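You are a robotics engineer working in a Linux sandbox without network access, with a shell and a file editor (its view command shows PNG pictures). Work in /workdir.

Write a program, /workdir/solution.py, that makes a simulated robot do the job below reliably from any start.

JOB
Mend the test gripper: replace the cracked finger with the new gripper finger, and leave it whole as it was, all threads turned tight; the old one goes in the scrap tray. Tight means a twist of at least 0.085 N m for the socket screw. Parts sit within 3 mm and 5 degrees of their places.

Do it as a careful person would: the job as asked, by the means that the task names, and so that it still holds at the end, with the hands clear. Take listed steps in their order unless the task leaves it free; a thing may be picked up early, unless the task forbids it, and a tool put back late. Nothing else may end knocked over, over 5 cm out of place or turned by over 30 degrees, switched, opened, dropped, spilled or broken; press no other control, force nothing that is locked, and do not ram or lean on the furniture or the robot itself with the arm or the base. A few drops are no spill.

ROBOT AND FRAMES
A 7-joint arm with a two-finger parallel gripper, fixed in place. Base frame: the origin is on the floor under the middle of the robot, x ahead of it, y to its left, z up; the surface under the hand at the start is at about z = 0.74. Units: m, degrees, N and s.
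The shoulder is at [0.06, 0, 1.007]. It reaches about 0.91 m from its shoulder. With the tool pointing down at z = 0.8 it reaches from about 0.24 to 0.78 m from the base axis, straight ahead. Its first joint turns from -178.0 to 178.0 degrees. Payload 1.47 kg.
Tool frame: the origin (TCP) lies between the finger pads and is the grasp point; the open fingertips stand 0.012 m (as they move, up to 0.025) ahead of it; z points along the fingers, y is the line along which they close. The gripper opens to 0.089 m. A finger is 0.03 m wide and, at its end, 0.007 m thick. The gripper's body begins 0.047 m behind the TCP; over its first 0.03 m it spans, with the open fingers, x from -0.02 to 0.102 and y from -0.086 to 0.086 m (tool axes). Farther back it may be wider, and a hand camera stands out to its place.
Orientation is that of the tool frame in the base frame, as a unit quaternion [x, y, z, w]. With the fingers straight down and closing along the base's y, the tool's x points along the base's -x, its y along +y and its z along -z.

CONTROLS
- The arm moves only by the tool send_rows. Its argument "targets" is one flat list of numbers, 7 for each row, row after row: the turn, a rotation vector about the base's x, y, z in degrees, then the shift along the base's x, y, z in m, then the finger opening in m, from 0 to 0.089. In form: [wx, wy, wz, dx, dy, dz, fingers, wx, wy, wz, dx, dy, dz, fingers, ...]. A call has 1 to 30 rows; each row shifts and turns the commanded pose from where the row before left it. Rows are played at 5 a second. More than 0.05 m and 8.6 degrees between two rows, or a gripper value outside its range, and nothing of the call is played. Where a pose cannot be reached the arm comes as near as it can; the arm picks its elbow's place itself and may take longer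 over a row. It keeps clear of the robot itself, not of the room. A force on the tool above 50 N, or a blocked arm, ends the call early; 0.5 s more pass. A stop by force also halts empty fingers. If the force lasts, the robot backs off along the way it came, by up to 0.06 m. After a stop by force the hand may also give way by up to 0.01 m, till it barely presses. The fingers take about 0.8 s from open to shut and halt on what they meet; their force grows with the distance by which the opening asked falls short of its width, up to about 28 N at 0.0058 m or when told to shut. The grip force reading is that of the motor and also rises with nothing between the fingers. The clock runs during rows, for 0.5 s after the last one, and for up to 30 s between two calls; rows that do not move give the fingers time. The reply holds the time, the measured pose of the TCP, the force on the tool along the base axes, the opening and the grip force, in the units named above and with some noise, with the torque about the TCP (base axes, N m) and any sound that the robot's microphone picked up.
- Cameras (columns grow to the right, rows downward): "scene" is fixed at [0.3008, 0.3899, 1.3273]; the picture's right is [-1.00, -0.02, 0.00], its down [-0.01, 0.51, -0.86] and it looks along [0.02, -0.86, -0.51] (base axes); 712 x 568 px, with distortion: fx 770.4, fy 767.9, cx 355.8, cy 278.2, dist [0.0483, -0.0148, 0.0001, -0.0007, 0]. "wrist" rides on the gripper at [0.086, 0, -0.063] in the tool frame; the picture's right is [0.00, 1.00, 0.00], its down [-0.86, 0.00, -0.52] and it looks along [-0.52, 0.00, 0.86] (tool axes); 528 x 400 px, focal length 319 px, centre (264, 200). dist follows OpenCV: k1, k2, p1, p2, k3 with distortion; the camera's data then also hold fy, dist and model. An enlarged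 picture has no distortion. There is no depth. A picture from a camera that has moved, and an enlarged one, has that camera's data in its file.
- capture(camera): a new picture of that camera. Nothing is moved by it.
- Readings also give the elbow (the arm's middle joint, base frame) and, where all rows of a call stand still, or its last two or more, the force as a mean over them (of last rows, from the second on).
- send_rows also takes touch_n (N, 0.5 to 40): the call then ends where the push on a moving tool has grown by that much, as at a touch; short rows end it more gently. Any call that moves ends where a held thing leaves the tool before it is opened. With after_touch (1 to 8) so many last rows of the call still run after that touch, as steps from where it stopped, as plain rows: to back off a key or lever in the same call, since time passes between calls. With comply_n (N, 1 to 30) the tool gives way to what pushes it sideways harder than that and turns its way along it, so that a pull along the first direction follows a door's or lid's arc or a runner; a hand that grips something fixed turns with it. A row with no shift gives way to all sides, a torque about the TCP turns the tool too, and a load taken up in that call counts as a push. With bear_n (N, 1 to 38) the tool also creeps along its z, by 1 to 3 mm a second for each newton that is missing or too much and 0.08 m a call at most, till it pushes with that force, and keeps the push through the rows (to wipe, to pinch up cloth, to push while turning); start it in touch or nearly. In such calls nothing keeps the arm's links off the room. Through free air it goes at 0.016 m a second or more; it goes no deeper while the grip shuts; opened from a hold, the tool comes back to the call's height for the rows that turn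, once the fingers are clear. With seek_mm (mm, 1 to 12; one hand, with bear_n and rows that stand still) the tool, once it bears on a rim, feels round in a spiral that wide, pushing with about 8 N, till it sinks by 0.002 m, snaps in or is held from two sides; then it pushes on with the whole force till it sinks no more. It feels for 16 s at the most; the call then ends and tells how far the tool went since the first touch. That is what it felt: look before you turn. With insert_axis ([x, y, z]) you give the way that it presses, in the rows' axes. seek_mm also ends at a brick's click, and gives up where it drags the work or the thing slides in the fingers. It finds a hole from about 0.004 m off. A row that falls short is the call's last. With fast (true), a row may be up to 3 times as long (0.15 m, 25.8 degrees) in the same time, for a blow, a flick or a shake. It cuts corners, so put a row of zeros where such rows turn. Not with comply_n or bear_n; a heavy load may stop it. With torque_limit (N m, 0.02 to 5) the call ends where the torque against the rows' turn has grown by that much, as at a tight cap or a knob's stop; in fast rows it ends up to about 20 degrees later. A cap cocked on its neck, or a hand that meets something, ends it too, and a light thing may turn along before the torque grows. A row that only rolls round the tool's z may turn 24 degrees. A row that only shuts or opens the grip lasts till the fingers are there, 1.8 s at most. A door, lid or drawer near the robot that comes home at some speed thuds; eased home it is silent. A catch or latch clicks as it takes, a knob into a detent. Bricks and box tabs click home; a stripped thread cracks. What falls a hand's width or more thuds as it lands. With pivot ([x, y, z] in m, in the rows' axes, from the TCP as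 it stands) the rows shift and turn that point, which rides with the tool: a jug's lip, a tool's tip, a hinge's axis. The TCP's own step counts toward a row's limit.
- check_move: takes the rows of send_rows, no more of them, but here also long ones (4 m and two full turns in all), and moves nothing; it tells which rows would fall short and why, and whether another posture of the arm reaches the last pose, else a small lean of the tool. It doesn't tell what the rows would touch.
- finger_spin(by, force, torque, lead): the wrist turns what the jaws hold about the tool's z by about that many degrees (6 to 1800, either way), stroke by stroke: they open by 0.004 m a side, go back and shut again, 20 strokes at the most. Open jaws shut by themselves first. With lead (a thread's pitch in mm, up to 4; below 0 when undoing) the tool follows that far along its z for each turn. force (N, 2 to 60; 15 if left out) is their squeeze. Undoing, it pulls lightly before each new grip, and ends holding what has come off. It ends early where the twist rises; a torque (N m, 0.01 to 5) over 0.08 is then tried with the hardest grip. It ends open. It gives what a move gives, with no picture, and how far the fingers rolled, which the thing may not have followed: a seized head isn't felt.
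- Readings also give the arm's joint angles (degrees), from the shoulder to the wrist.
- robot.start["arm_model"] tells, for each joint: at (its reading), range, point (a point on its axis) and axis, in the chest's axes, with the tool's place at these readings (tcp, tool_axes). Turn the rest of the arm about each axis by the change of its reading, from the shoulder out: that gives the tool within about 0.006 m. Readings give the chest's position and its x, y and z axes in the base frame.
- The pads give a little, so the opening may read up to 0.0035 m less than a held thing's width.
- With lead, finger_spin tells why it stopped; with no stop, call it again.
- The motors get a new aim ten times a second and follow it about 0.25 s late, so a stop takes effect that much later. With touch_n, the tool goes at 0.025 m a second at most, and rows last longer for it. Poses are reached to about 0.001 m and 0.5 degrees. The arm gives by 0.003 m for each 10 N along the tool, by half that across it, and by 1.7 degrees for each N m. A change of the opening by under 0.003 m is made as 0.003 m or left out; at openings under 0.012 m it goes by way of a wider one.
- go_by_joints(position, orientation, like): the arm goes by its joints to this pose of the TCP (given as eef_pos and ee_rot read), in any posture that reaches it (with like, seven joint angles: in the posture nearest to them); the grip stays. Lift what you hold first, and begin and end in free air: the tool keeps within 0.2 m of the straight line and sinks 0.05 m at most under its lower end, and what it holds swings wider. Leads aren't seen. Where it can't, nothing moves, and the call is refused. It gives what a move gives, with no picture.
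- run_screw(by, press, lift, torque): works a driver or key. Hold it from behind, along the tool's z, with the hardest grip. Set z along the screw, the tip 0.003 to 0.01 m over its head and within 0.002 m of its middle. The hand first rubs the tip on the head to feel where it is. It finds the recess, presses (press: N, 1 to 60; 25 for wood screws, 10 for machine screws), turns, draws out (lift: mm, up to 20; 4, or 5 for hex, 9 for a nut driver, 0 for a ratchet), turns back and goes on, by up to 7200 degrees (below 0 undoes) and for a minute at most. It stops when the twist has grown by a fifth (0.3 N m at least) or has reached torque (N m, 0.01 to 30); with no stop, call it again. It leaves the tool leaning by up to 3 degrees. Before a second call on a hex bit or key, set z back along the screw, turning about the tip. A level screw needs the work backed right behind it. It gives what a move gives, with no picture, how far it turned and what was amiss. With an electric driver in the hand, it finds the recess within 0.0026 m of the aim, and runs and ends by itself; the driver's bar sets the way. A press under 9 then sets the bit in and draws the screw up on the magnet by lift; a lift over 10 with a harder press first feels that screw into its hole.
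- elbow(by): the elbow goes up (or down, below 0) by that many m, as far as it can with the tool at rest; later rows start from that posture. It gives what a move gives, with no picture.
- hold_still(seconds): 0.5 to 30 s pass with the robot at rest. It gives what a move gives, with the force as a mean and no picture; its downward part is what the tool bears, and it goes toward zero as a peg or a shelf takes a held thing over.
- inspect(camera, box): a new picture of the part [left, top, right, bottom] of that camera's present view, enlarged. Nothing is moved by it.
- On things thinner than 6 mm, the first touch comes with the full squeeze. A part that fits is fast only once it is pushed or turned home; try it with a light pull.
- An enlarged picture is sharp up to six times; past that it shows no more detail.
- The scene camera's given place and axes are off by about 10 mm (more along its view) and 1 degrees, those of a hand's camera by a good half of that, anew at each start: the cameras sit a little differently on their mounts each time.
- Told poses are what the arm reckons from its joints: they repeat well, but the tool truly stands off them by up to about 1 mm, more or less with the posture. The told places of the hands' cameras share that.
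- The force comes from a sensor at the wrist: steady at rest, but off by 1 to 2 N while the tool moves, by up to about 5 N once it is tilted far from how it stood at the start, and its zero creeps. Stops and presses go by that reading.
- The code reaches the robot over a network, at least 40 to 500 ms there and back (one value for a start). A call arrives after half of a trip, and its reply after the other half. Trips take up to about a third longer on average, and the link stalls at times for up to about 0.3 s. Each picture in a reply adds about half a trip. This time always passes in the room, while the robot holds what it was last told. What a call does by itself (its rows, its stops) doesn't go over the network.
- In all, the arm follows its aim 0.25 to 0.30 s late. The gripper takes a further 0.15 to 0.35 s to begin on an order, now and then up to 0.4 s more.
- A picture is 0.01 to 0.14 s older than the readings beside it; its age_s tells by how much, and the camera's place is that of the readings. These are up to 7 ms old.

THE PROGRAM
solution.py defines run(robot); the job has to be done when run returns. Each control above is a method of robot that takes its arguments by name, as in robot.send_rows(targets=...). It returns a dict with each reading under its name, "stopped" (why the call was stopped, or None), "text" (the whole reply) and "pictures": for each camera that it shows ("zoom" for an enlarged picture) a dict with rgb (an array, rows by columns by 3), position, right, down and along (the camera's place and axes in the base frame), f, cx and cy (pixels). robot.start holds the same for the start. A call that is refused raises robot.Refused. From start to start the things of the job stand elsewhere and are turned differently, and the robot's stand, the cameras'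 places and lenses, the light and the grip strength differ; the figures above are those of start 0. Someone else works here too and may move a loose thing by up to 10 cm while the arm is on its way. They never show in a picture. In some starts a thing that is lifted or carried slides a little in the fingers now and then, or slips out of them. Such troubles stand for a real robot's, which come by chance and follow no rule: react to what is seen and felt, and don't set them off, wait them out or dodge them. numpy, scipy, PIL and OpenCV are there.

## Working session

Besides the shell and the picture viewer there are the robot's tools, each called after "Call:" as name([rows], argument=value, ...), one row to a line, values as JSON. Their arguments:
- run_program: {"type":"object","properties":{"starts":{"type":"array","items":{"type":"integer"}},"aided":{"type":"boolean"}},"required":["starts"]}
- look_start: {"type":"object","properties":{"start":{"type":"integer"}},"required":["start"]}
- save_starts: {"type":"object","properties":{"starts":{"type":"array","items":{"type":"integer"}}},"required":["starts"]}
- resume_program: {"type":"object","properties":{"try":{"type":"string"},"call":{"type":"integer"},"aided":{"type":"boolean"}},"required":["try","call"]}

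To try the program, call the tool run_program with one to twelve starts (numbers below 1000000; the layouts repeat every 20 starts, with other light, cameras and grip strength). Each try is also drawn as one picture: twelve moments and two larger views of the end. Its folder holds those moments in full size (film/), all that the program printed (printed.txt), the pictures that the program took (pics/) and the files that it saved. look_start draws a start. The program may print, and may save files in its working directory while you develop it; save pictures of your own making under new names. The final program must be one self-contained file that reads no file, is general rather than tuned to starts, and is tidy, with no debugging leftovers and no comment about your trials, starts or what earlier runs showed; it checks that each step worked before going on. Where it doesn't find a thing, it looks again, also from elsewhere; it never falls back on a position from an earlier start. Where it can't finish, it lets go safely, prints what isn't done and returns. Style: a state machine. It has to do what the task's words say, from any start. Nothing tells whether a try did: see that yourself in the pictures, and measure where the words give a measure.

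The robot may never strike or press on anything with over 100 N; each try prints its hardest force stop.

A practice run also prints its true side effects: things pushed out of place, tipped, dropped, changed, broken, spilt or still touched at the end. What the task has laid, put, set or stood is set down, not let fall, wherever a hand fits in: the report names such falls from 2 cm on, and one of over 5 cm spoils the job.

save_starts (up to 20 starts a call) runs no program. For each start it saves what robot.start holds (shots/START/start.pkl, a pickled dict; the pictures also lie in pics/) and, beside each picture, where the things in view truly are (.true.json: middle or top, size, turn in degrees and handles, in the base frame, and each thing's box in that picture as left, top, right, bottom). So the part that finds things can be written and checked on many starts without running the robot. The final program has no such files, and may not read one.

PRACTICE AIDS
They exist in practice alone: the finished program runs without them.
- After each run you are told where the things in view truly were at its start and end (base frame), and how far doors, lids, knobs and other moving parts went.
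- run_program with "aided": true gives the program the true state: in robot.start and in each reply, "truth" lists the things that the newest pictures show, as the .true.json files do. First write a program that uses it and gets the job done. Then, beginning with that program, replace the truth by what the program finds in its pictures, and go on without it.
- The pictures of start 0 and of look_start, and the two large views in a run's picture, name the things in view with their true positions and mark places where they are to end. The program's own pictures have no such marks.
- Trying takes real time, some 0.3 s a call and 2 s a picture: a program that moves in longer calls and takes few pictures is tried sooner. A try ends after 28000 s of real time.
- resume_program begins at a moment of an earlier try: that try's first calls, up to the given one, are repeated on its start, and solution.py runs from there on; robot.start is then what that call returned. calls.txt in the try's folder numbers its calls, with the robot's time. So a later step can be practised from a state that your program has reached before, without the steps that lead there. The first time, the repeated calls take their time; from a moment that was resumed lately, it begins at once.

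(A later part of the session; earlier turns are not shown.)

```bash
cd /workdir; cat src/h_place.py src/h_zgrips.py
```

```text
# ---------------------------------------------------------------- the things on the bench

# Spots round a hole at which a tip feels for it, the nearest first.
HOPS = [np.zeros(3)] + [radius * turn(UP, angle)[0] for radius, start in ((0.0016, 0), (0.0028, 30), (0.0034, 0))
                        for angle in start + np.array([0, 180, 60, 240, 120, 300])]


def first(candidates, test):
    return next((candidate for candidate in candidates if test(candidate)), None)


def sure(choice):
    if choice is None:
        raise Trouble("the hand cannot get there")
    return choice


class Thing:
    """A thing with its looks, its pose as last known, and a word for where it is."""

    def __init__(self, name, place, shape, marks=None, fall=None):
        self.name, self.place, self.shape, self.marks, self.fall = name, place, shape, marks, fall
        self.pose = None
        self.lost_at = None     # where it left the hand
        self.ruled_out = []     # where it has been looked for in vain since

    def lose(self, at=None):
        self.place, self.lost_at, self.ruled_out = "unknown", self.pose.p if at is None else at, []

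    @property
    def corners(self):
        return np.concatenate([part.corners for part in self.shape])

    def solids(self, pose):
        return [Part(None, pose(part.corners)) for part in self.shape if part.walls is not None]

    def lying(self, point, yaw, roll):
        """Its pose when it lies rolled about its x axis, with its middle over a point and its foot level with that."""
        R = turn(UP, yaw) @ turn([1, 0, 0], roll)
        middle = R @ (self.corners.min(0) + self.corners.max(0)) / 2
        return Pose(point - [*middle[:2], (self.corners @ R[2]).min()], R)


def cloud(boxes):
    """Points that fill the bounds of each set of corners."""
    grids = [np.meshgrid(*(np.linspace(low, high, int((high - low) / 0.009) + 2) for low, high in zip(c.min(0), c.max(0))))
             for c in boxes]
    return np.concatenate([np.stack(grid, -1).reshape(-1, 3) for grid in grids])


def along_sight(eye, pose, z):
    """A pose moved along the line on which it is seen, to where it has a given z."""
    return Pose(eye + (pose.p - eye) * (z - eye[2]) / (pose.p - eye)[2], pose.R)


class Skyline:
    """How high things reach over each spot of the bench, with a little room round them."""

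    def __init__(self, things):
        heights = np.full((1000, 1000), BENCH, np.float32)
        solids = [thing.pose(part.corners) for thing in things for part in thing.shape]
        for corners in sorted(solids, key=lambda corners: corners[:, 2].max()):
            cv2.fillConvexPoly(heights, cv2.convexHull(self.cells(corners)), float(corners[:, 2].max()))
        self.heights = cv2.dilate(heights, np.ones((5, 5), np.uint8))

    @staticmethod
    def cells(points):
        return np.int32(np.clip(points[:, :2] / 0.002 + 500.5, 0, 999))

    def headroom(self, points):
        columns, rows = self.cells(points).T
        return float(np.min(points[:, 2] - self.heights[rows, columns]))


class Workplace:
    """What is known of the bench, with the moves and looks that all steps share."""

    def __init__(self, robot):
        self.robot = robot
        self.arm = Arm(robot)
        self.eye = Eye(robot, self.arm)
        self.gripper = Thing("the test gripper", "bench", gripper_shape(), GRIPPER_MARKS)
        self.backdrop = Thing("the backdrop", "bench", backdrop_shape(0.16))
        self.tray = Thing("the scrap tray", "bench", tray_shape(), TRAY_MARKS)
        self.block = Thing("the key's block", "bench", block_shape(), BLOCK_MARKS)
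        self.key = Thing("the hex key", "block", key_shape(), fall=KEY_FALL)
        self.old = Thing("the cracked finger", "channel", finger_shape(None), fall=FINGER_FALL)
        self.new = Thing("the new finger", "bench", finger_shape("blue"), FINGER_MARKS, FINGER_FALL)
        self.screws = {x: Thing(f"the {side} screw", "seated", screw_shape(), fall=SCREW_FALL)
                       for x, side in zip(HOLES, ("front", "rear"))}
        self.things = [self.gripper, self.backdrop, self.tray, self.block, self.key, self.old, self.new,
                       *self.screws.values()]
        self.held = None        # the thing in the hand
        self.hold = None        # its pose in the tool frame
        self.gauged = False     # whether a touch has just shown where the held key's tip is
        self.earlier = [None, None]

    @property
    def frame(self):
        return self.gripper.pose

    def others(self, but=None):
        return [t for t in self.things if t.pose is not None and t is not self.held and t is not but]

    def screws_that_are(self, *places):
        return [x for x, screw in self.screws.items() if screw.place in places]

    # ---- moving

    def fitting(self, opening, but=None):
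        """A test of whether the arm reaches some poses with the hand clear of all things but one."""
        skyline, hand = Skyline(self.others(but)), cloud(hand_shape(opening))
        return lambda *poses: all(skyline.headroom(pose(hand)) > -0.002 for pose in poses) and self.arm.reaches(*poses)

    def route(self, goal):
        """Poses that lead to a goal: straight, or by way of an upright tool if the wrist cannot follow that."""
        start = self.arm.aim
        poses = self.arm.path(start, goal, 0.02)
        if max(start.R[2, 2], goal.R[2, 2]) > -0.85 and not self.arm.reaches(*poses[1:-1:2]):
            ways = [start, *(Pose((start.p + goal.p) / 2, tool_down(pose.yaw)) for pose in (start, goal)), goal]
            poses = [pose for a, b in zip(ways, ways[1:]) for pose in self.arm.path(a, b, 0.02)]
        return poses

    def travel(self, goal):
        """Goes to a pose in free air, lifting the hand and what it holds over whatever is in between."""
        skyline, points = Skyline(self.others()), cloud(hand_shape(self.arm.gap))
        if self.held:
            points = np.r_[points, self.hold(cloud([part.corners for part in self.held.shape]))]
        poses = self.route(goal)
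        lifts = np.array([max(0.0, HOVER - 0.001 - skyline.headroom(pose(points))) for pose in poses])
        heights = np.array([pose.p[2] for pose in poses]) + lifts
        heights = np.maximum.reduce([heights, np.r_[heights[1:], 0] * (np.r_[lifts[1:], 0] > 0),
                                     np.r_[0, heights[:-1]] * (np.r_[0, lifts[:-1]] > 0)])
        heights = np.minimum(np.maximum.accumulate(heights), np.maximum.accumulate(heights[::-1])[::-1])
        self.arm.move(*(Pose([*pose.p[:2], z], pose.R) for pose, z in zip(poses, heights)), goal)
        if not self.held:
            self.arm.raise_elbow()

    def spread(self, opening):
        """Sets the empty hand's opening, first rising if there is no room for that."""
        lack = HOVER - Skyline(self.others()).headroom(self.arm.pose(cloud(hand_shape(opening))))
        if lack > 0.003:
            self.arm.shift(lack * UP)
        self.arm.open(opening)

    def tool_for(self, pose):
        """Where the tool has to be for the held thing to take a pose."""
        return pose * self.hold.inverse()

    def held_pose(self):
        return self.arm.pose * self.hold

    def grasp(self, thing, width):
        """Shuts the hand on a thing; the pads bring it to their middle and square it up."""
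        if not self.arm.grip(width):
            thing.lose()
            self.arm.open(width + PLAY)
            raise Trouble(f"the fingers did not get hold of {thing.name}")
        hold = self.arm.pose.inverse() * thing.pose
        across = max(np.r_[hold.R.T, -hold.R.T], key=lambda axis: axis[1])
        self.hold = Pose(hold.p * [1, 0, 1], Rotation.from_rotvec(np.cross(across, [0, 1, 0])).as_matrix() @ hold.R)
        self.held, self.gauged, thing.place = thing, False, "hand"

    def take(self, thing, grip, width):
        """Comes down on a thing by feel and grasps it."""
        self.spread(width + PLAY)
        self.travel(grip.shifted(0.04 * UP))
        self.arm.settle(grip.shifted(0.02 * UP))
        if self.arm.move(grip, step=0.004, touch=4):
            if self.arm.pose.p[2] > grip.p[2] + 0.003:
                thing.lose()
                raise Trouble(f"the fingers met something on their way to {thing.name}")
            self.arm.shift(0.001 * UP)
        self.grasp(thing, width)

    def lift(self, height, stuck="unknown"):
        """Lifts the held thing by feel. If it does not come, it is left, and its place is named so."""
        thing = self.held
        if self.arm.shift(height * UP, step=0.005, touch=9):
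            self.release(thing.pose)
            thing.place = stuck
            raise Trouble(f"{thing.name} is stuck")

    def let_go(self, pose, opening):
        """Opens the hand on the held thing, which should then have some pose."""
        thing, self.held = self.held, None
        thing.pose = pose
        thing.lose()
        self.arm.open(opening)

    def release(self, pose):
        self.let_go(pose, self.arm.gap + PLAY)
        self.arm.shift(-0.05 * self.arm.pose.R[:, 2])

    def lay(self, pose, rest=None):
        """Lowers the held thing by feel towards a pose, and lets go."""
        self.travel(self.tool_for(pose.shifted(0.02 * UP)))
        self.arm.shift(-0.035 * UP, step=0.003, touch=3)
        self.release(rest or pose)

    def settle(self, pose):
        self.arm.settle(self.tool_for(pose), self.hold.p)

    def probe(self, pose, under):
        """Lowers the held thing towards a pose and up to `under` below it; gives the height at which it touched."""
        way = pose.p - self.held_pose().p
        self.arm.probe(way * [1, 1, 0], under - way[2])
        return self.held_pose().p[2] - BACK_OFF - pose.p[2]

    def sink(self, mouth, depth, hops):
        """Lowers the held thing's tip into a hole, feeling round if it lands beside it; tells whether it went in."""
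        self.settle(mouth.shifted(HOVER * UP))
        along, landed = turn(UP, self.arm.pose.yaw), 0.0
        for hop in HOPS[:hops]:
            level = self.probe(mouth.shifted(along @ hop), depth + 0.002)
            if level < max(-0.0025, landed - 0.006):
                return True
            landed = level
        return False

    def free_spot(self, thing, hold, rolls, good):
        """The nearest free place where a thing can be laid from a hold, such that the pose it comes to rest in is good.

        rolls has pairs of the thing's roll when let go and at rest. Gives those two poses, or None.
        """
        fits, skyline = self.fitting(FINGER_WIDTH + PLAY, but=thing), Skyline(self.others(but=thing))
        body = cloud([np.r_[thing.corners - 0.01, thing.corners + 0.01]])
        spots = [(self.frame(x, y, 0), self.frame.yaw + yaw) for yaw in range(-180, 180, 30)
                 for x in np.arange(-0.17, 0.11, 0.03) for y in np.arange(-0.25, 0.2, 0.03)]
        spots.sort(key=lambda spot: np.linalg.norm(spot[0] - thing.pose.p) + 0.0003 * abs(wrap(spot[1] - thing.pose.yaw)))
        for roll, rest_roll in rolls:
            if (thing.lying(0.004 * UP, 0, roll) * hold.inverse())(np.concatenate(hand_shape(0.02)))[:, 2].min() < 0:
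                continue
            for point, yaw in spots:
                rest = thing.lying(point, yaw, rest_roll)
                ground = rest(body) * [1, 1, 0] + (BENCH + 0.001) * UP
                if self.frame.local(ground)[:, 0].min() > BENCH_EDGE and skyline.headroom(ground) > 0:
                    pose = thing.lying(point, yaw, roll)
                    if fits(*(pose.shifted(z * UP) * hold.inverse() for z in (0.004, 0.04))) and good(rest):
                        return pose, rest
        return None

    # ---- looking

    def look(self, at=None, width=None):
        """A view in which the held thing counts as part of the hand."""
        view = self.eye.look(at, width)
        if self.held:
            view.screens += self.held.solids(self.held_pose())
        return view

    def overview(self):
        """Two views of the whole work area."""
        if not self.held:
            self.spread(OPEN)
        views = []
        for side, earlier in zip((0.03, -0.14), self.earlier):
            self.travel(Pose(self.frame(-0.05, side, 0.31), tool_down(self.frame.yaw, 28)))
            views.append(self.look())
            views[-1].earlier = earlier
        return views

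    def glance(self):
        """Looks over the bench, to find again what has been moved and to tell later what has changed."""
        self.earlier = [None, None]
        self.earlier = views = self.overview()
        for thing in (self.tray, self.block, self.new):
            if thing.place == "bench" and self.fit_flat(views, thing.shape, thing.pose, 0.003)[1] < 0.55:
                self.find(thing, views)

    def beside(self, points):
        """Which points lie off the test gripper's plate."""
        return np.any(np.abs(self.frame.local(points)[..., :2] - [0.014, 0.034]) > [0.12, 0.08], axis=-1)

    def find(self, thing, views):
        """Searches views for a thing that stands on the bench."""
        with_key = thing is self.block and self.key.place == "block"
        rough, score = search(views, thing.marks + STOWED_KEY_MARKS * with_key, self.frame.p, 0.32, 0.0025, 360, self.beside)
        if score < 0.5:
            raise Trouble(f"{thing.name} is not to be seen")
        ways = [rough, Pose.flat(rough.p, rough.yaw + 180)] if thing is self.block and not with_key else [rough]
        thing.pose, _ = max((self.fit_flat(views, thing.shape, way, 0.005) for way in ways), key=lambda fit: fit[1])
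        if with_key:
            self.key.pose = self.key_at_rest()
            self.backdrop.shape = backdrop_shape(max(0.16, self.frame.local(thing.pose.p)[0] + 0.06))

    def key_at_rest(self):
        yaw = self.frame.yaw + wrap(self.block.pose.yaw + 90 - self.frame.yaw, 180)
        return Pose.flat(self.block.pose(KEY_HOLE, 0, KEY_REST), yaw)

    @staticmethod
    def fit_flat(views, shape, guess, reach):
        return fit_shape(views, shape, lambda x: guess.nudged([0, 0, x[0], x[1], x[2], 0]), 3, reach)

    def confirm(self, thing, middle, width, measure=True):
        """Looks at a thing from close by. If it is not where it was, it is searched for and the step starts anew."""
        pose, share = self.fit_flat([self.look(thing.pose(middle), width)], thing.shape, thing.pose, 0.004)
        if share < (0.55 if measure else 0.3):
            self.find(thing, self.overview())
            raise Trouble(f"{thing.name} was not where it had been")
        if measure:
            thing.pose = pose

    def view_from(self, side, point, width):
        """A close view of a point, from the left (+1) or the right (-1)."""
        stances = [holding(point, (0.01, 0, 0.13), self.arm.bearing(point) + side * yaw, pitch)
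                   for yaw, pitch in ((60, 0), (40, 0), (70, 20), (40, 20), (20, 30), (10, 45))]
        self.travel(first(stances, self.fitting(OPEN)) or stances[-1])
        return self.look(point, width)

    def spot(self, thing):
        """Searches the bench for a fallen thing, first near where it was lost; gives poses that it may have there."""
        def allowed(points):
            apart = [np.linalg.norm(points[..., :2] - point[:2], axis=-1) > 0.012 for point in barred]
            in_tray = np.all(np.abs(self.tray.pose.local(points)[..., :2]) < (0.085, 0.06), axis=-1)
            return np.all(apart + [~in_tray | (thing is self.old)], axis=0)

        views, fall = self.overview(), thing.fall
        if thing.marks and len(thing.ruled_out) == 1:
            upright, score = search(views, thing.marks, self.frame.p, 0.32, 0.0025, 360, self.beside)
            if score > 0.6:
                return [upright]
        barred = thing.ruled_out + [self.new.pose(x, 0, 0) for x in self.screws_that_are("new finger", "started", "tight")]
        for radius in (0.09, 0.3):
            finds = [(*search(views, ringed(fall.colour, fall.half, 0.007, z), thing.lost_at, radius, 0.0025, 180, allowed), z)
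                     for z in np.arange(0.006, 0.13 if thing is self.key else 0.065, 0.008)]
            patch, score, z = max(finds, key=lambda find: find[1])
            if score > 0.55:
                turns = [patch.R @ turn(UP, yaw) @ turn([0, 1, 0], tilt) @ turn([1, 0, 0], roll)
                         for yaw, tilt, roll in product(fall.yaws, fall.tilts, fall.rolls)]
                poses = [Pose(patch.p + z * UP - R @ fall.middle, R) for R in turns]
                return [pose for pose in poses if pose(thing.corners)[:, 2].min() > BENCH - 0.02]
        thing.ruled_out = []
        raise Trouble(f"{thing.name} is not to be seen")

    def locate(self, thing):
        """Measures a thing in whatever pose: where it should be, or else wherever it shows on the bench."""
        fall, starts = thing.fall, self.spot(thing) if thing.ruled_out else [thing.pose]
        point = starts[0](fall.middle)
        self.spread(OPEN)
        views = [self.view_from(side, point, fall.span) for side in sorted((1, -1), key=lambda side: side * self.arm.wrist)]
        for view, other in product(views, self.others(but=thing)):
            view.screens += other.solids(other.pose) if other is not self.tray else []
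        parts = [Part(part.look or "steel", part.corners) for part in thing.shape]
        pose, share = fit_freely(views, parts, starts, 6 if thing.ruled_out or fall is not SCREW_FALL else 0)
        if share < 0.6:
            thing.ruled_out.append(point)
            raise Trouble(f"{thing.name} is not where it seemed to be")
        thing.pose, thing.ruled_out = pose, []

    # ---- measuring the key, and what the hand holds

    def fit_held(self, views, starts, stiffness, reach):
        """Fits the held thing from some holds on. It can slide along the pads: x and z, weighed by their stiffness."""
        prior = np.array([0.5, 0.02, 0.5, stiffness[0], 0.5, stiffness[1]])
        places = [lambda x, start=start: self.arm.pose.nudged(x) * start for start in starts]
        pose, share = fit_best(views, self.held.shape, places, 6, reach, lambda x: prior * x)
        if share < 0.4:
            raise Trouble(f"{self.held.name} cannot be made out in the hand")
        return self.arm.pose.inverse() * pose

    def slid(self, slides):
        """The hold after each of some slides (x, z, turn)."""
        return [Pose([x, 0, z], turn([0, 1, 0], angle)) * self.hold for x, z, angle in slides]

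    def see_held_key(self):
        """Measures the held key against a plain background: first its handle, then the end of its dark shaft."""
        view, hold = self.eye.look(), self.hold
        down = -self.arm.pose.R[2]
        edge = hold(0, 0, KEY_LENGTH - 0.0078) + 0.0268 * hold.R[:, 0] * np.sign(hold.R[0, 0])
        slides = np.arange(-0.015, 0.035, 0.0001)
        slide = slides[run_end(cue(view.sample(self.arm.pose(edge + slides[None, :, None] * down)), "red")[0] - 0.5)]
        hold = hold.shifted(slide * down * (abs(slide) > 0.002))
        handle = Pose(hold(0, 0, KEY_LENGTH), np.eye(3))
        holds = [handle * Pose(np.zeros(3), turn([0, 1, 0], a)) * handle.inverse() * hold for a in np.arange(-20, 20, 0.1)]
        tips = np.array([hold.p for hold in holds]) + np.array([[[0, y, 0]] for y in (0, -0.006, 0.006)])
        dark = cue(view.sample(self.arm.pose(tips)), "dark")
        shaft = np.clip(dark[0] - dark[1:].max(0), 0, 0.4)
        hold = holds[40 + np.correlate(shaft, np.repeat([1, -1], 40)).argmax()]
        self.hold = self.fit_held([view, self.eye.look(self.arm.pose(hold.p), 0.05)], [hold], (2, 2), 0.002)

    def see_standing_key(self, tip, sunk):
        """Measures how the key stands whose tip is sunk into something at a known point."""
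        def fit(leans):
            places = [lambda x, lean=lean: upright.nudged([*(x[:2] + lean), x[2], 0, 0, x[3]]) for lean in leans]
            return fit_best(views, shape, places, 4, 0.004, lambda x: 2 * x[3:])

        views, upright = [self.eye.look()], Pose.flat(tip, self.key.pose.yaw)
        shape = self.key.shape + [Part(None, prism(0.006, (-0.002, sunk + 0.004), 8))]
        pose, share = fit([(0, 0)])
        if share < 0.7:
            pose, share = fit(product(np.linspace(-0.3, 0.3, 11), repeat=2))
        if share < 0.45:
            self.key.lose()
            raise Trouble("the key does not stand where it was left")
        self.key.pose = Pose(tip, pose.R)
        return self.key.pose

    def gauge_key(self, yaw):
        """Finds the held key's tip by a look, and by a touch on the finger between the screws."""
        skyline, disc = Skyline(self.others()), prism(0.012, [0.001], 8)
        grounds = [self.frame(x, y, 0) for y in (-0.068, -0.09) for x in (0, 0.025, -0.025, 0.05, -0.05, 0.075)]
        ground = first(grounds, lambda point: skyline.headroom(point + disc) > 0)
        sight = self.tool_for(Pose.flat(np.zeros(3), yaw))(self.eye.mount.p)
        self.travel(self.tool_for(Pose.flat((grounds[0] if ground is None else ground) + sight * 0.068 / sight[2], yaw)))
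        self.see_held_key()
        spot = Pose.flat(self.frame(0, 0, CHANNEL + TANG), yaw)
        self.travel(self.tool_for(spot.shifted((HEAD + FREE + HOVER) * UP)))
        self.arm.shift(-(HEAD + FREE + 2 * HOVER) * UP, step=0.003, touch=3)
        tip = self.held_pose()
        slide = tip.p[2] - spot.p[2]
        tip = tip.shifted(-slide * UP) if slide > 0.0025 else along_sight(self.eye.pose.p, tip, spot.p[2])
        self.hold = self.arm.pose.inverse() * tip

# ---------------------------------------------------------------- ways of holding things

KEY_GRIP = Pose([0, 0, KEY_LENGTH], np.diag([1.0, -1.0, -1.0]))    # the usual hold: tool frame in the key's frame
SCREW_GRIPS = dict(zip(HOLES, (-0.003, 0.002)))     # where along the pads each screw is held, clear of its neighbours
ROD_ROLLS = [(side * roll, side * 90) for roll in (90, 115, 140, 65, 50) for side in (1, -1)]
FINGER_ROLLS = [(0, 0), (43, 0), (-43, 0), (90, 90), (-90, -90), (180, 180)]


def key_grip(key, flip=0, pitch=0):
    """The tool's pose for holding the key by its handle."""
    return key * KEY_GRIP * Pose(np.zeros(3), turn(UP, flip) @ turn([0, 1, 0], pitch))


def handle_grips(key, yaw):
    """All grips on the handle, the upright ones first, and of those the one that heads nearest to yaw."""
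    flips = sorted((0, 180), key=lambda flip: abs(wrap(key.yaw + flip - yaw)))
    return [key_grip(key, flip, pitch) for pitch in (0, 10, 15, 20, 25, -10) for flip in flips]


def finger_grip(finger, x=-0.041, flip=0, pitch=0):
    """The tool's pose for holding a finger by its sides."""
    tips = finger(x, 0, 0.01) + (PAD * abs(np.sin(np.radians(pitch))) - 0.006) * UP
    return holding(tips, (0, 0, FINGERTIP), finger.yaw + flip, pitch)


def finger_grips(finger):
    return [finger_grip(finger, x, flip, pitch) for pitch, x, flip in product((0, 15, 30), (-0.041, -0.01, 0.012), (0, 180))]


def screw_grip(finger, hole, x):
    """The tool's pose for holding the screw for hole x, while it stands free in some hole of a finger."""
    return holding(finger(hole, 0, TANG + 0.0012), (SCREW_GRIPS[x], 0, FINGERTIP), finger.yaw)


def rod_grips(rod, spots, inset, pitches):
    """Grips across a screw or the key's shaft, at some spots along it. Pitched pads take it at their lower corner."""
    return [holding(rod(0, 0, z), (x, 0, FINGERTIP - inset), rod.yaw + side, pitch) for pitch in pitches
            for x in ((0, inset - PAD, PAD - inset) if pitch == 0 else [np.sign(pitch) * (inset - PAD)])
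            for z in spots for side in (90, -90)]


def levelled(rod):
    """A rod's pose, rolled about its own axis so that its x axis is level."""
    x = unit(np.cross(rod.R[:, 2], UP) + 0.01 * rod.R[:, 0])
    return Pose(rod.p, np.column_stack([x, np.cross(rod.R[:, 2], x), rod.R[:, 2]]))


def standing(pose, degrees):
    return pose.R[2, 2] > np.cos(np.radians(degrees))
```

```bash
cd /workdir; cat src/j_job.py
```

```text
# ---------------------------------------------------------------- the job

# Where the lettering is in the tool frame, and the tool's heading (from straight out) and pitch.
CALIBRATION_VIEWS = (((0.04, 0, 0.12), 0, 10), ((0.04, 0.06, 0.12), 0, 10), ((0.04, -0.06, 0.12), 0, 10),
                     ((0, 0, 0.11), 85, 25), ((0, 0, 0.10), 85, 0), ((0, 0, 0.05), 0, 0),
                     ((0, 0, 0.09), -85, 0), ((0.04, 0.02, 0.11), -85, 25))
FINGER_SLIDES = list(product((-0.003, 0, 0.003), (0, 0.004, 0.008), (0, -6, 6)))
FRONT, REAR = HOLES


class Job(Workplace):
    """The state machine. Each state is a method that returns the next one; plan picks it from how things stand."""

    def run(self):
        state, troubles = self.find_gripper, Counter()
        for _ in range(400):
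            name = state.__name__
            try:
                state = state()
                troubles[name] = 0
            except (Trouble, self.robot.Refused) as trouble:
                print(f"{name}: {trouble}")
                if isinstance(trouble, Dropped):
                    self.held.lose(self.held_pose().p)
                    self.held = self.arm.held_width = None
                troubles[name] += 1
                state = None if troubles[name] > 9 else self.plan if self.old.pose else state
            if state is None:
                break
        self.clear_hand()
        print("\n".join(f"not done: {what}" for what in self.left_to_do()) or "done")

    def plan(self):
        if self.held is self.key:
            if self.arm.held_width != HANDLE_WIDTH:
                return self.stow_key
            if self.screws_that_are("seated", "started"):
                return self.undo if self.screws_that_are("seated") else self.tighten
            return self.stow_key
        if self.held:
            return {self.old: self.scrap_old, self.new: self.fit_new}.get(self.held, self.insert_screw)
        if abs(self.arm.upper_arm) > 70:
            return self.unwind
        if self.first_that_is("unknown"):
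            return self.check_thing
        if self.first_that_is("astray"):
            return self.fetch_stray
        if self.new.place == "bench" and not self.handy(self.fitting(FINGER_WIDTH + PLAY, but=self.new), self.new.pose):
            return self.turn_new
        if self.screws_that_are("seated", "started"):
            return self.take_key
        if self.screws_that_are("free", "parked"):
            return self.take_screw
        if self.old.place == "channel":
            return self.take_old
        return self.take_new if self.new.place == "bench" else self.finish

    def first_that_is(self, place):
        return first(self.things, lambda thing: thing.place == place)

    def left_to_do(self):
        goals = [(self.old, "tray", "is not in the scrap tray"), (self.new, "channel", "is not fitted"),
                 *((screw, "tight", "is not tight in the new finger") for screw in self.screws.values()),
                 (self.key, "block", "is not back in its block")]
        return [f"{thing.name} {words}" for thing, place, words in goals if thing.place != place]

    @property
    def seat(self):
        """A finger's pose in the channel."""
        return self.frame.shifted(CHANNEL * UP)

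    def unwind(self):
        high = Pose(self.frame(-0.03, -0.03, 0.25), tool_down(self.frame.yaw))
        self.spread(OPEN)
        self.arm.shift(max(0.0, high.p[2] - self.arm.pose.p[2]) * UP + (high.p - self.arm.pose.p) * [0.4, 0.4, 0])
        self.arm.unwind(high)
        return self.plan

    # ---- getting to know the bench

    def find_gripper(self):
        scene = View(self.robot.capture(camera="scene")["pictures"]["scene"])
        rough, score = search([scene], GRIPPER_MARKS, [0.3, 0], 0.8, 0.012)
        if score < 0.35:
            self.arm.unwind(Pose(turn(UP, 25) @ self.arm.pose.p, tool_down(self.arm.bearing(self.arm.pose.p) + 25)))
            raise Trouble("the test gripper is not to be seen")
        self.arm.unwind(Pose(rough(-0.05, 0, 0.34), tool_down(rough.yaw)))
        self.arm.move(Pose(rough(-0.05, 0, 0.31), tool_down(rough.yaw, 28)))
        self.gripper.pose, score = search([self.look()], GRIPPER_MARKS, rough.p, 0.15, 0.006)
        if score < 0.45:
            raise Trouble("the test gripper is not where it seemed")
        self.backdrop.pose = self.frame
        return self.calibrate

    def calibrate(self):
        """Works out how the hand's camera sits, from views of the lettering on the test gripper."""
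        lettering, views = Pose(self.frame(0.052, 0.034, 0.052), self.frame.R), []
        for ahead, yaw, pitch in CALIBRATION_VIEWS:
            self.travel(holding(lettering.p, ahead, self.arm.bearing(lettering.p) + yaw, pitch))
            views.append(self.look())
        self.eye.error, lettering, misfit = fit_mount(views, lettering)
        self.gripper.pose = Pose.flat(lettering(-0.052, -0.034, 0) * [1, 1, 0] + BENCH * UP, self.frame.yaw)
        if misfit > 0.0008:
            raise Trouble("the views of the lettering do not agree")
        return self.survey

    def survey(self):
        self.earlier = views = self.overview()
        plate, share = self.fit_flat(views, self.gripper.shape, self.frame, 0.005)
        if share < 0.4:
            raise Trouble("the test gripper's plate cannot be made out")
        self.gripper.pose = Pose(self.frame.p, plate.R)
        for thing in (self.tray, self.block, self.new):
            self.find(thing, views)
        sightings = [[along_sight(eye, tip, SEAT - SCREW_LENGTH).p for eye, tip in sights]
                     for sights in self.sight_screws().values()]
        from_each_side = np.mean(sightings, 0)
        middle = from_each_side.mean(0)
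        self.eye.error[3:] += (middle - from_each_side[-1]) @ self.eye.pose.R
        self.gripper.pose = Pose([*middle[:2], BENCH], self.frame.R)
        self.old.pose = self.seat
        for x, screw in self.screws.items():
            screw.pose = Pose(self.frame(x, 0, SEAT - SCREW_LENGTH - BENCH), self.frame.R)
        return self.plan

    def sight_screws(self):
        """Looks at the screws in the test gripper from two sides; gives for each its (camera, tip) from either."""
        middle = self.frame(0, 0, SEAT - BENCH)
        sights = {x: [] for x in self.screws_that_are("seated", "free", "started", "tight")}
        for side in sorted((-90, 90), key=lambda side: side * self.arm.wrist):
            self.travel(holding(middle, (0, 0, 0.13), self.frame.yaw + side))
            view = self.look(middle, 0.06)
            for x in sights:
                screw, guess = self.screws[x], Pose(self.frame(x, 0, SEAT - SCREW_LENGTH - BENCH + FREE / 2), self.frame.R)
                places = [lambda d, hop=hop: guess.shifted([*(d + hop), 0]) for hop in product((-0.003, 0, 0.003), repeat=2)]
                tip, share = fit_best([view], screw_shape()[:1], places, 2, 0.002)
                if share < 0.5:
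                    if self.old.pose:
                        screw.lose(guess.p)
                    raise Trouble(f"{screw.name} cannot be made out")
                sights[x].append((view.pose.p - (SCREW_LENGTH - HEAD / 2) * UP, tip))
        return sights

    def measure_screws(self):
        """Finds where the screws in the test gripper are; gives how far each stands above its seat."""
        rises = {}
        for x, sights in self.sight_screws().items():
            seated, free = (np.array([along_sight(*sight, SEAT - SCREW_LENGTH + z).p for sight in sights]) for z in (0, FREE))
            apart, closing = np.diff(seated, axis=0)[0], np.diff(free - seated, axis=0)[0]
            share = -apart @ closing / (closing @ closing)
            self.screws[x].pose = Pose(np.mean(seated + share * (free - seated), 0), self.frame.R)
            rises[x] = share * FREE
        return rises

    # ---- the key

    def tipped(self, pose, hold, fits):
        """An upright pose of the key, tipped towards the robot by as little as lets a hold reach it, or None."""
        axis = turn(UP, self.arm.bearing(pose.p) - 90)[:, 0]
        return first((Pose(pose.p, turn(axis, tilt) @ pose.R) for tilt in range(0, 13, 2)), lambda pose: fits(pose * hold.inverse()))

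    def stow_pose(self, hold):
        """An upright pose of the key in its block that a hold reaches, or None.

        Held by the handle, the key goes in as it stood; held by the shaft, as nearly so as the arm allows.
        """
        fits, rest = self.fitting(HANDLE_WIDTH + PLAY, but=self.key), self.key_at_rest()
        skews = [0] if abs(hold.R[1, 1]) > 0.7 else [0] + [side * skew for skew in range(15, 91, 15) for side in (1, -1)]

        def swing(pose):
            return abs(wrap((pose * hold.inverse()).yaw - self.arm.bearing(rest.p)) + self.arm.wrist)

        poses = [pose for skew in skews
                 for pose in sorted((Pose.flat(rest.p, rest.yaw + skew + flip) for flip in (0, 180)), key=swing)]
        return first(poses, lambda pose: all(self.tipped(pose.shifted(z * UP), hold, fits) for z in (0.008, 0.05))
                     and first(handle_grips(pose, 0), lambda grip: fits(grip, grip.shifted(0.04 * UP))))

    def take_key(self):
        def grip():
            fits = self.fitting(HANDLE_WIDTH + PLAY, but=self.key)
            return sure(first(handle_grips(self.key.pose, self.frame.yaw), lambda pose: fits(pose, pose.shifted(0.05 * UP))))

        if self.screws_that_are("started"):
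            self.measure_screws()
        self.spread(OPEN)
        self.travel(grip().shifted(0.05 * UP))
        self.confirm(self.block, (0, 0, BLOCK_TOP), 0.15)
        self.see_standing_key(self.key_at_rest().p, BLOCK_TOP - KEY_REST)
        self.take(self.key, grip(), HANDLE_WIDTH)
        self.arm.shift(self.key.pose.R[:, 2] * 0.036, step=0.01)
        return self.plan

    def undo(self):
        return self.drive(UNDO, "seated", "free")

    def tighten(self):
        return self.drive(DO_UP, "started", "tight")

    def drive(self, sense, before, after):
        driver = Driver(self, self.screws[self.screws_that_are(before)[0]], sense)
        driver.enter()
        driver.undo() if sense == UNDO else driver.do_up()
        driver.screw.place = after
        driver.withdraw()
        return self.plan

    def stow_key(self):
        def over(height):
            return sure(self.tipped(rest.shifted(height * UP), self.hold, fits))

        depth, by_handle = BLOCK_TOP - KEY_REST, self.arm.held_width == HANDLE_WIDTH
        rest, fits = sure(self.stow_pose(self.hold)), self.fitting(HANDLE_WIDTH + PLAY, but=self.key)
        if by_handle:
            self.travel(self.tool_for(over(0.045).shifted(-0.016 * self.block.pose.R[:, 0])))
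            self.confirm(self.block, (0, 0, BLOCK_TOP), 0.15)
            self.see_held_key()
            rest = Pose(self.key_at_rest().p, rest.R)
        mouth = over(depth + HOVER).shifted(-HOVER * UP)
        self.travel(self.tool_for(mouth.shifted(HOVER * UP)))
        if not self.sink(mouth, 0.007, 7 if by_handle else 19):
            self.arm.shift(0.012 * UP)
            if not by_handle:
                self.set_aside()
            raise Trouble("the key did not go into its block")
        aside = (self.held_pose().p - mouth.p) * [1, 1, 0]
        self.arm.move(*(self.tool_for(over(z).shifted(aside)) for z in (0.016, 0.002)), step=0.003, touch=5)
        self.release(rest)
        return self.plan

    # ---- the screws

    def take_screw(self):
        self.glance()
        x = self.screws_that_are("parked", "free")[0]
        screw, parked = self.screws[x], self.screws[x].place == "parked"
        if parked:
            self.spread(HEAD_WIDTH + PLAY)
            self.travel(screw_grip(self.new.pose, REAR, x).shifted(0.05 * UP))
            self.confirm(self.new, (-0.02, 0, TANG), 0.13)
            screw.pose = self.new.pose * Pose.flat([REAR, 0, 0], 0)
        else:
            for other, rise in self.measure_screws().items():
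                if rise < FREE * 0.3:
                    self.screws[other].place = "seated"
                    raise Trouble(f"{self.screws[other].name} is still in its thread")
        finger, hole = (self.new.pose, REAR) if parked else (self.seat, x)
        self.take(screw, screw_grip(finger, hole, x).shifted((screw.pose.p - finger(hole, 0, 0)) * [1, 1, 0]), HEAD_WIDTH)
        self.new.shape = finger_shape("blue", self.screws_that_are("new finger"))
        self.lift(0.016, "unknown" if parked else "seated")
        return self.plan

    def mouth_for(self, screw, hold):
        """The pose in which a screw enters the new finger from a hold, or None.

        Pitched pads have room only at the rear hole; the front screw is parked there, to be taken again upright.
        """
        x, pitched = first(self.screws, lambda x: self.screws[x] is screw), hold.R[2, 2] > -0.97
        if pitched and self.screws[REAR].place != "new finger":
            x = REAR
        fits = self.fitting(HEAD_WIDTH + PLAY, but=self.new)
        ahead = self.new.pose.yaw - hold.inverse().yaw
        poses = [Pose.flat(self.new.pose(x, 0, TANG), ahead + skew) for skew in (0, 25, -25, 50, -50, 75, -75)]
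        return first(poses, lambda pose: fits(*(pose.shifted(z * UP) * hold.inverse() for z in (-0.006, 0.03))))

    def insert_screw(self):
        pitched = self.hold.R[2, 2] > -0.97
        mouth = sure(self.mouth_for(self.held, self.hold))
        if not pitched:
            stances = [self.tool_for(mouth.shifted(self.new.pose.R @ [-0.005, y, z])) for z in (0.024, 0.04) for y in (-0.025, 0.025)]
            self.travel(first(stances, self.fitting(HEAD_WIDTH)) or stances[-1])
            self.confirm(self.new, (-0.02, 0, TANG), 0.13)
            self.see_held_screw()
            mouth = sure(self.mouth_for(self.held, self.hold))
        self.travel(self.tool_for(mouth.shifted((HOVER + 0.011 * (not pitched)) * UP)))
        if not self.sink(mouth, TANG, 19 if pitched else 7):
            self.arm.shift(0.012 * UP)
            name = self.held.name
            if pitched:
                self.set_aside()
            raise Trouble(f"{name} did not go into the new finger")
        self.confirm(self.new, (-0.02, 0, TANG), 0.13, measure=False)
        self.release(mouth.shifted(-TANG * UP))
        return self.plan

    def see_held_screw(self):
        """Measures the held screw. One camera cannot tell a slide from an offset, but an offset can only be small."""
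        view = self.eye.look(self.held_pose().p, 0.04)
        seen = self.fit_held([view], self.slid([(x, 0, 0) for x in (0, -0.003, 0.003)]), (0.05, 20), 0.003)
        eye = self.arm.pose.local(view.pose.p)
        share = (np.clip(seen.p[0], self.hold.p[0] - 0.001, self.hold.p[0] + 0.001) - eye[0]) / (seen.p - eye)[0]
        self.hold = Pose((eye + share * (seen.p - eye)) * [1, 0, 1], self.hold.R)

    # ---- the fingers

    def take_old(self):
        self.glance()
        self.take(self.old, finger_grip(self.seat), FINGER_WIDTH)
        self.lift(0.015)
        return self.plan

    def tray_pose(self, hold):
        """A pose of the cracked finger in the tray that a hold reaches, or None."""
        fits = self.fitting(FINGER_WIDTH + PLAY, but=self.tray)
        yaw = self.frame.yaw + wrap(self.tray.pose.yaw - self.frame.yaw, 180)
        poses = [self.old.lying(self.tray.pose(0, 0, 0.003), yaw + flip, roll) for roll in (0, 90, 180, 270) for flip in (0, 180)]
        poses.sort(key=lambda pose: abs(wrap((pose * hold.inverse()).yaw - self.frame.yaw)))
        return first(poses, lambda pose: abs((pose * hold.inverse()).R[2, 1]) < 0.3
                     and fits(*(pose.shifted(z * UP) * hold.inverse() for z in (0, 0.05))))

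    def scrap_old(self):
        self.travel(self.tool_for(sure(self.tray_pose(self.hold)).shifted(0.045 * UP)))
        self.confirm(self.tray, (0, 0, 0.02), 0.25)
        self.lay(sure(self.tray_pose(self.hold)))
        return self.plan

    @staticmethod
    def handy(fits, finger):
        """Whether the new finger, lying so, can be given its screws and be picked up for fitting."""
        grips = [finger_grip(finger), finger_grip(finger).shifted(0.06 * UP), *(screw_grip(finger, x, x) for x in HOLES)]
        return standing(finger, 5) and fits(*grips)

    def turn_new(self):
        """Lays the new finger where it is handy."""
        fits = self.fitting(FINGER_WIDTH + PLAY, but=self.new)
        self.travel(sure(first([grip.shifted(0.06 * UP) for grip in finger_grips(self.new.pose)], fits)))
        self.confirm(self.new, (-0.03, 0, TANG), 0.17)
        self.lay_anew(self.new, finger_grips(self.new.pose), FINGER_WIDTH, lambda rest: self.handy(fits, rest))
        return self.plan

    def take_new(self):
        self.glance()
        self.travel(finger_grip(self.new.pose).shifted(0.06 * UP))
        self.confirm(self.new, (-0.03, 0, TANG), 0.17)
        self.take(self.new, finger_grip(self.new.pose), FINGER_WIDTH)
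        self.lift(0.015)
        return self.plan

    def fit_new(self):
        self.new.shape = finger_shape("blue", HOLES, hang=FREE)
        self.travel(self.tool_for(Pose(self.seat(-0.01, -0.05, 0.02), self.seat.R)))
        views = [self.eye.look(), self.eye.look(self.held_pose().p, 0.09)]
        hold = self.fit_held(views, self.slid(FINGER_SLIDES), (0.05, 0.05), 0.003)
        if np.abs(hold(self.new.corners) - self.hold(self.new.corners)).max() > 0.0025:
            self.hold = Pose(hold.p * [1, 0, 1], hold.R)
        above = Pose(self.seat(-0.001, 0, 0), self.seat.R)
        self.travel(self.tool_for(above.shifted((FREE + HOVER) * UP)))
        self.settle(above.shifted((FREE + HOVER) * UP))
        self.arm.shift(-(FREE + HOVER + 0.006) * UP, step=0.003, touch=3)
        if self.held_pose().p[2] > self.seat.p[2] + 0.012:
            self.arm.shift(0.01 * UP)
            raise Trouble("the new finger did not go into its channel")
        self.press_home()
        return self.plan

    def press_home(self):
        """Works the held new finger down into its channel and up to the end stop, and lets go."""
        if self.held_pose().p[2] > self.seat.p[2] + 0.0015:
            wiggle = [(0, 1), (0, -1), (0, -1), (-1, 0), (0, 1), (0, 1), (0, -1), (1, 0), (0, 0)]
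            self.arm.play([(np.zeros(3), self.seat.R[:, :2] @ step * 0.0006) for step in wiggle for _ in range(2)],
                          bear_n=5, insert_axis=[0, 0, -1])
        self.arm.shift(0.003 * self.seat.R[:, 0], step=0.001, touch=3)
        self.new.shape = finger_shape("blue", self.screws_that_are("new finger"))
        self.release(self.seat)

    # ---- checking what has been set down, and fetching what has fallen

    def check_thing(self):
        """Finds a thing that has left the hand, and names its place."""
        thing = self.first_that_is("unknown")
        self.locate(thing)
        name_place = {self.key: self.key_place, self.old: self.old_place, self.new: self.new_place}
        thing.place = name_place.get(thing, self.screw_place)(thing)
        return self.plan

    def key_place(self, key):
        rest = self.key_at_rest()
        if standing(key.pose, 8) and np.linalg.norm(key.pose.p - rest.p) < 0.008 and abs(wrap(key.pose.yaw - rest.yaw, 180)) < 15:
            return "block"
        if abs(key.pose.R[2, 2]) < 0.9:
            key.pose = levelled(key.pose)
        return "astray"

    def old_place(self, old):
        return "tray" if np.all(np.abs(self.tray.pose.local(old.pose(old.corners))) < (0.076, 0.051, 0.036)) else "astray"

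    def new_place(self, new):
        """A finger that has been handled may have lost its screws, so those are checked next."""
        new.shape = finger_shape("blue")
        for x in self.screws_that_are("new finger", "parked"):
            screw = self.screws[x]
            screw.pose = new.pose * Pose.flat([REAR if screw.place == "parked" else x, 0, 0], 0)
            screw.lose()
        if np.abs(new.pose(new.corners) - self.seat(new.corners)).max() < 0.0025 and standing(new.pose, 4):
            new.pose = self.seat
            return "channel"
        if standing(new.pose, 4) and new.pose.p[2] < BENCH + 0.0025:
            new.pose = Pose.flat([*new.pose.p[:2], BENCH], new.pose.yaw)
            return "bench"
        return "astray"

    def screw_place(self, screw):
        def inside(finger, hole):
            middle = finger.pose.local(screw.pose(0, 0, SCREW_LENGTH - HEAD / 2))
            return finger.pose.R[:, 2] @ screw.pose.R[:, 2] > 0.9 and np.hypot(middle[0] - hole, middle[1]) < 0.003

        x = first(self.screws, lambda x: self.screws[x] is screw)
        if self.old.place == "channel" and inside(self.old, x):
            return "free"
        if self.new.place == "channel" and inside(self.new, x):
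            return "started"
        if inside(self.new, x) or inside(self.new, REAR):
            place, screw.pose = "new finger" if inside(self.new, x) else "parked", None
            self.new.shape = finger_shape("blue", self.screws_that_are("new finger") + [x if place == "new finger" else REAR])
            return place
        screw.pose = levelled(screw.pose)
        return "astray"

    def fetch_stray(self):
        """Picks up a thing that lies astray. If no grip on it is of use, it is first laid so that there is one."""
        thing = self.first_that_is("astray")
        pose = thing.pose
        if thing is self.new:
            if np.linalg.norm(pose.p - self.seat.p) < 0.007 and np.linalg.norm(turn_between(pose.R, self.seat.R)) < 15:
                self.take(thing, finger_grip(self.seat).shifted(0.003 * UP), FINGER_WIDTH)
                self.press_home()
            else:
                fits = self.fitting(FINGER_WIDTH + PLAY, but=thing)
                self.lay_anew(thing, finger_grips(pose), FINGER_WIDTH, lambda rest: self.handy(fits, rest))
            return self.plan
        if thing is self.old:
            width, goal, grips = FINGER_WIDTH, self.tray_pose, finger_grips
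            useful = grips
        elif thing is self.key and standing(pose, 25):
            width, goal = HANDLE_WIDTH, self.stow_pose
            grips = useful = partial(handle_grips, yaw=self.frame.yaw)
        elif thing is self.key:
            width, goal = SHAFT_WIDTH, self.stow_pose
            grips = partial(rod_grips, spots=(0.05, 0.035, 0.02, 0.008), inset=0.005, pitches=(0, 20, 45, -20))
            useful = partial(rod_grips, spots=[0.054], inset=0.005, pitches=(45, 55, 35))
        else:
            width, goal = HEAD_WIDTH, partial(self.mouth_for, thing)
            grips = partial(rod_grips, spots=[SCREW_LENGTH - HEAD / 2], inset=0.004, pitches=(0, 20, 45, -20))
            useful = partial(grips, pitches=(0, 60, 55))
        fits = self.fitting(width + PLAY, but=thing)

        def useful_grip(pose):
            return first(useful(pose), lambda grip: fits(grip, grip.shifted(0.04 * UP)) and goal(grip.inverse() * pose))

        if useful_grip(pose):
            self.take(thing, useful_grip(pose), width)
            self.lift(0.015)
        else:
            self.lay_anew(thing, grips(pose), width, useful_grip)
        return self.plan

    def rolls(self, thing):
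        return FINGER_ROLLS if thing.fall is FINGER_FALL else ROD_ROLLS

    def lay_anew(self, thing, grips, width, good):
        """Moves a thing to a free spot where it lies `good`."""
        fits = self.fitting(width + PLAY, but=thing)
        for grip in grips:
            poses = fits(grip, grip.shifted(0.04 * UP)) and self.free_spot(thing, grip.inverse() * thing.pose, self.rolls(thing), good)
            if poses:
                self.take(thing, grip, width)
                self.lift(0.015)
                return self.lay(*poses)
        raise Trouble(f"the hand cannot get at {thing.name}")

    def set_aside(self):
        """Lays the held thing on a free spot."""
        self.lay(*sure(self.free_spot(self.held, self.hold, self.rolls(self.held), lambda rest: True)))

    # ---- the end

    def finish(self):
        for x, rise in self.measure_screws().items():
            if rise > 0.0012:
                self.screws[x].place = "started"
                raise Trouble(f"{self.screws[x].name} is not down on its seat")

    def clear_hand(self):
        """Sets down whatever the hand still holds, and raises it."""
        try:
            if self.held:
                self.set_aside()
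            self.arm.shift(0.03 * UP)
            if self.frame:
                self.travel(Pose(self.frame(-0.08, 0, 0.28), tool_down(self.frame.yaw)))
        except (Trouble, self.robot.Refused) as trouble:
            print(f"clear_hand: {trouble}")
            if self.held and not isinstance(trouble, Dropped):
                self.arm.shift(-0.2 * UP, step=0.005, touch=3)
                self.release(self.held_pose())


def run(robot):
    Job(robot).run()
```

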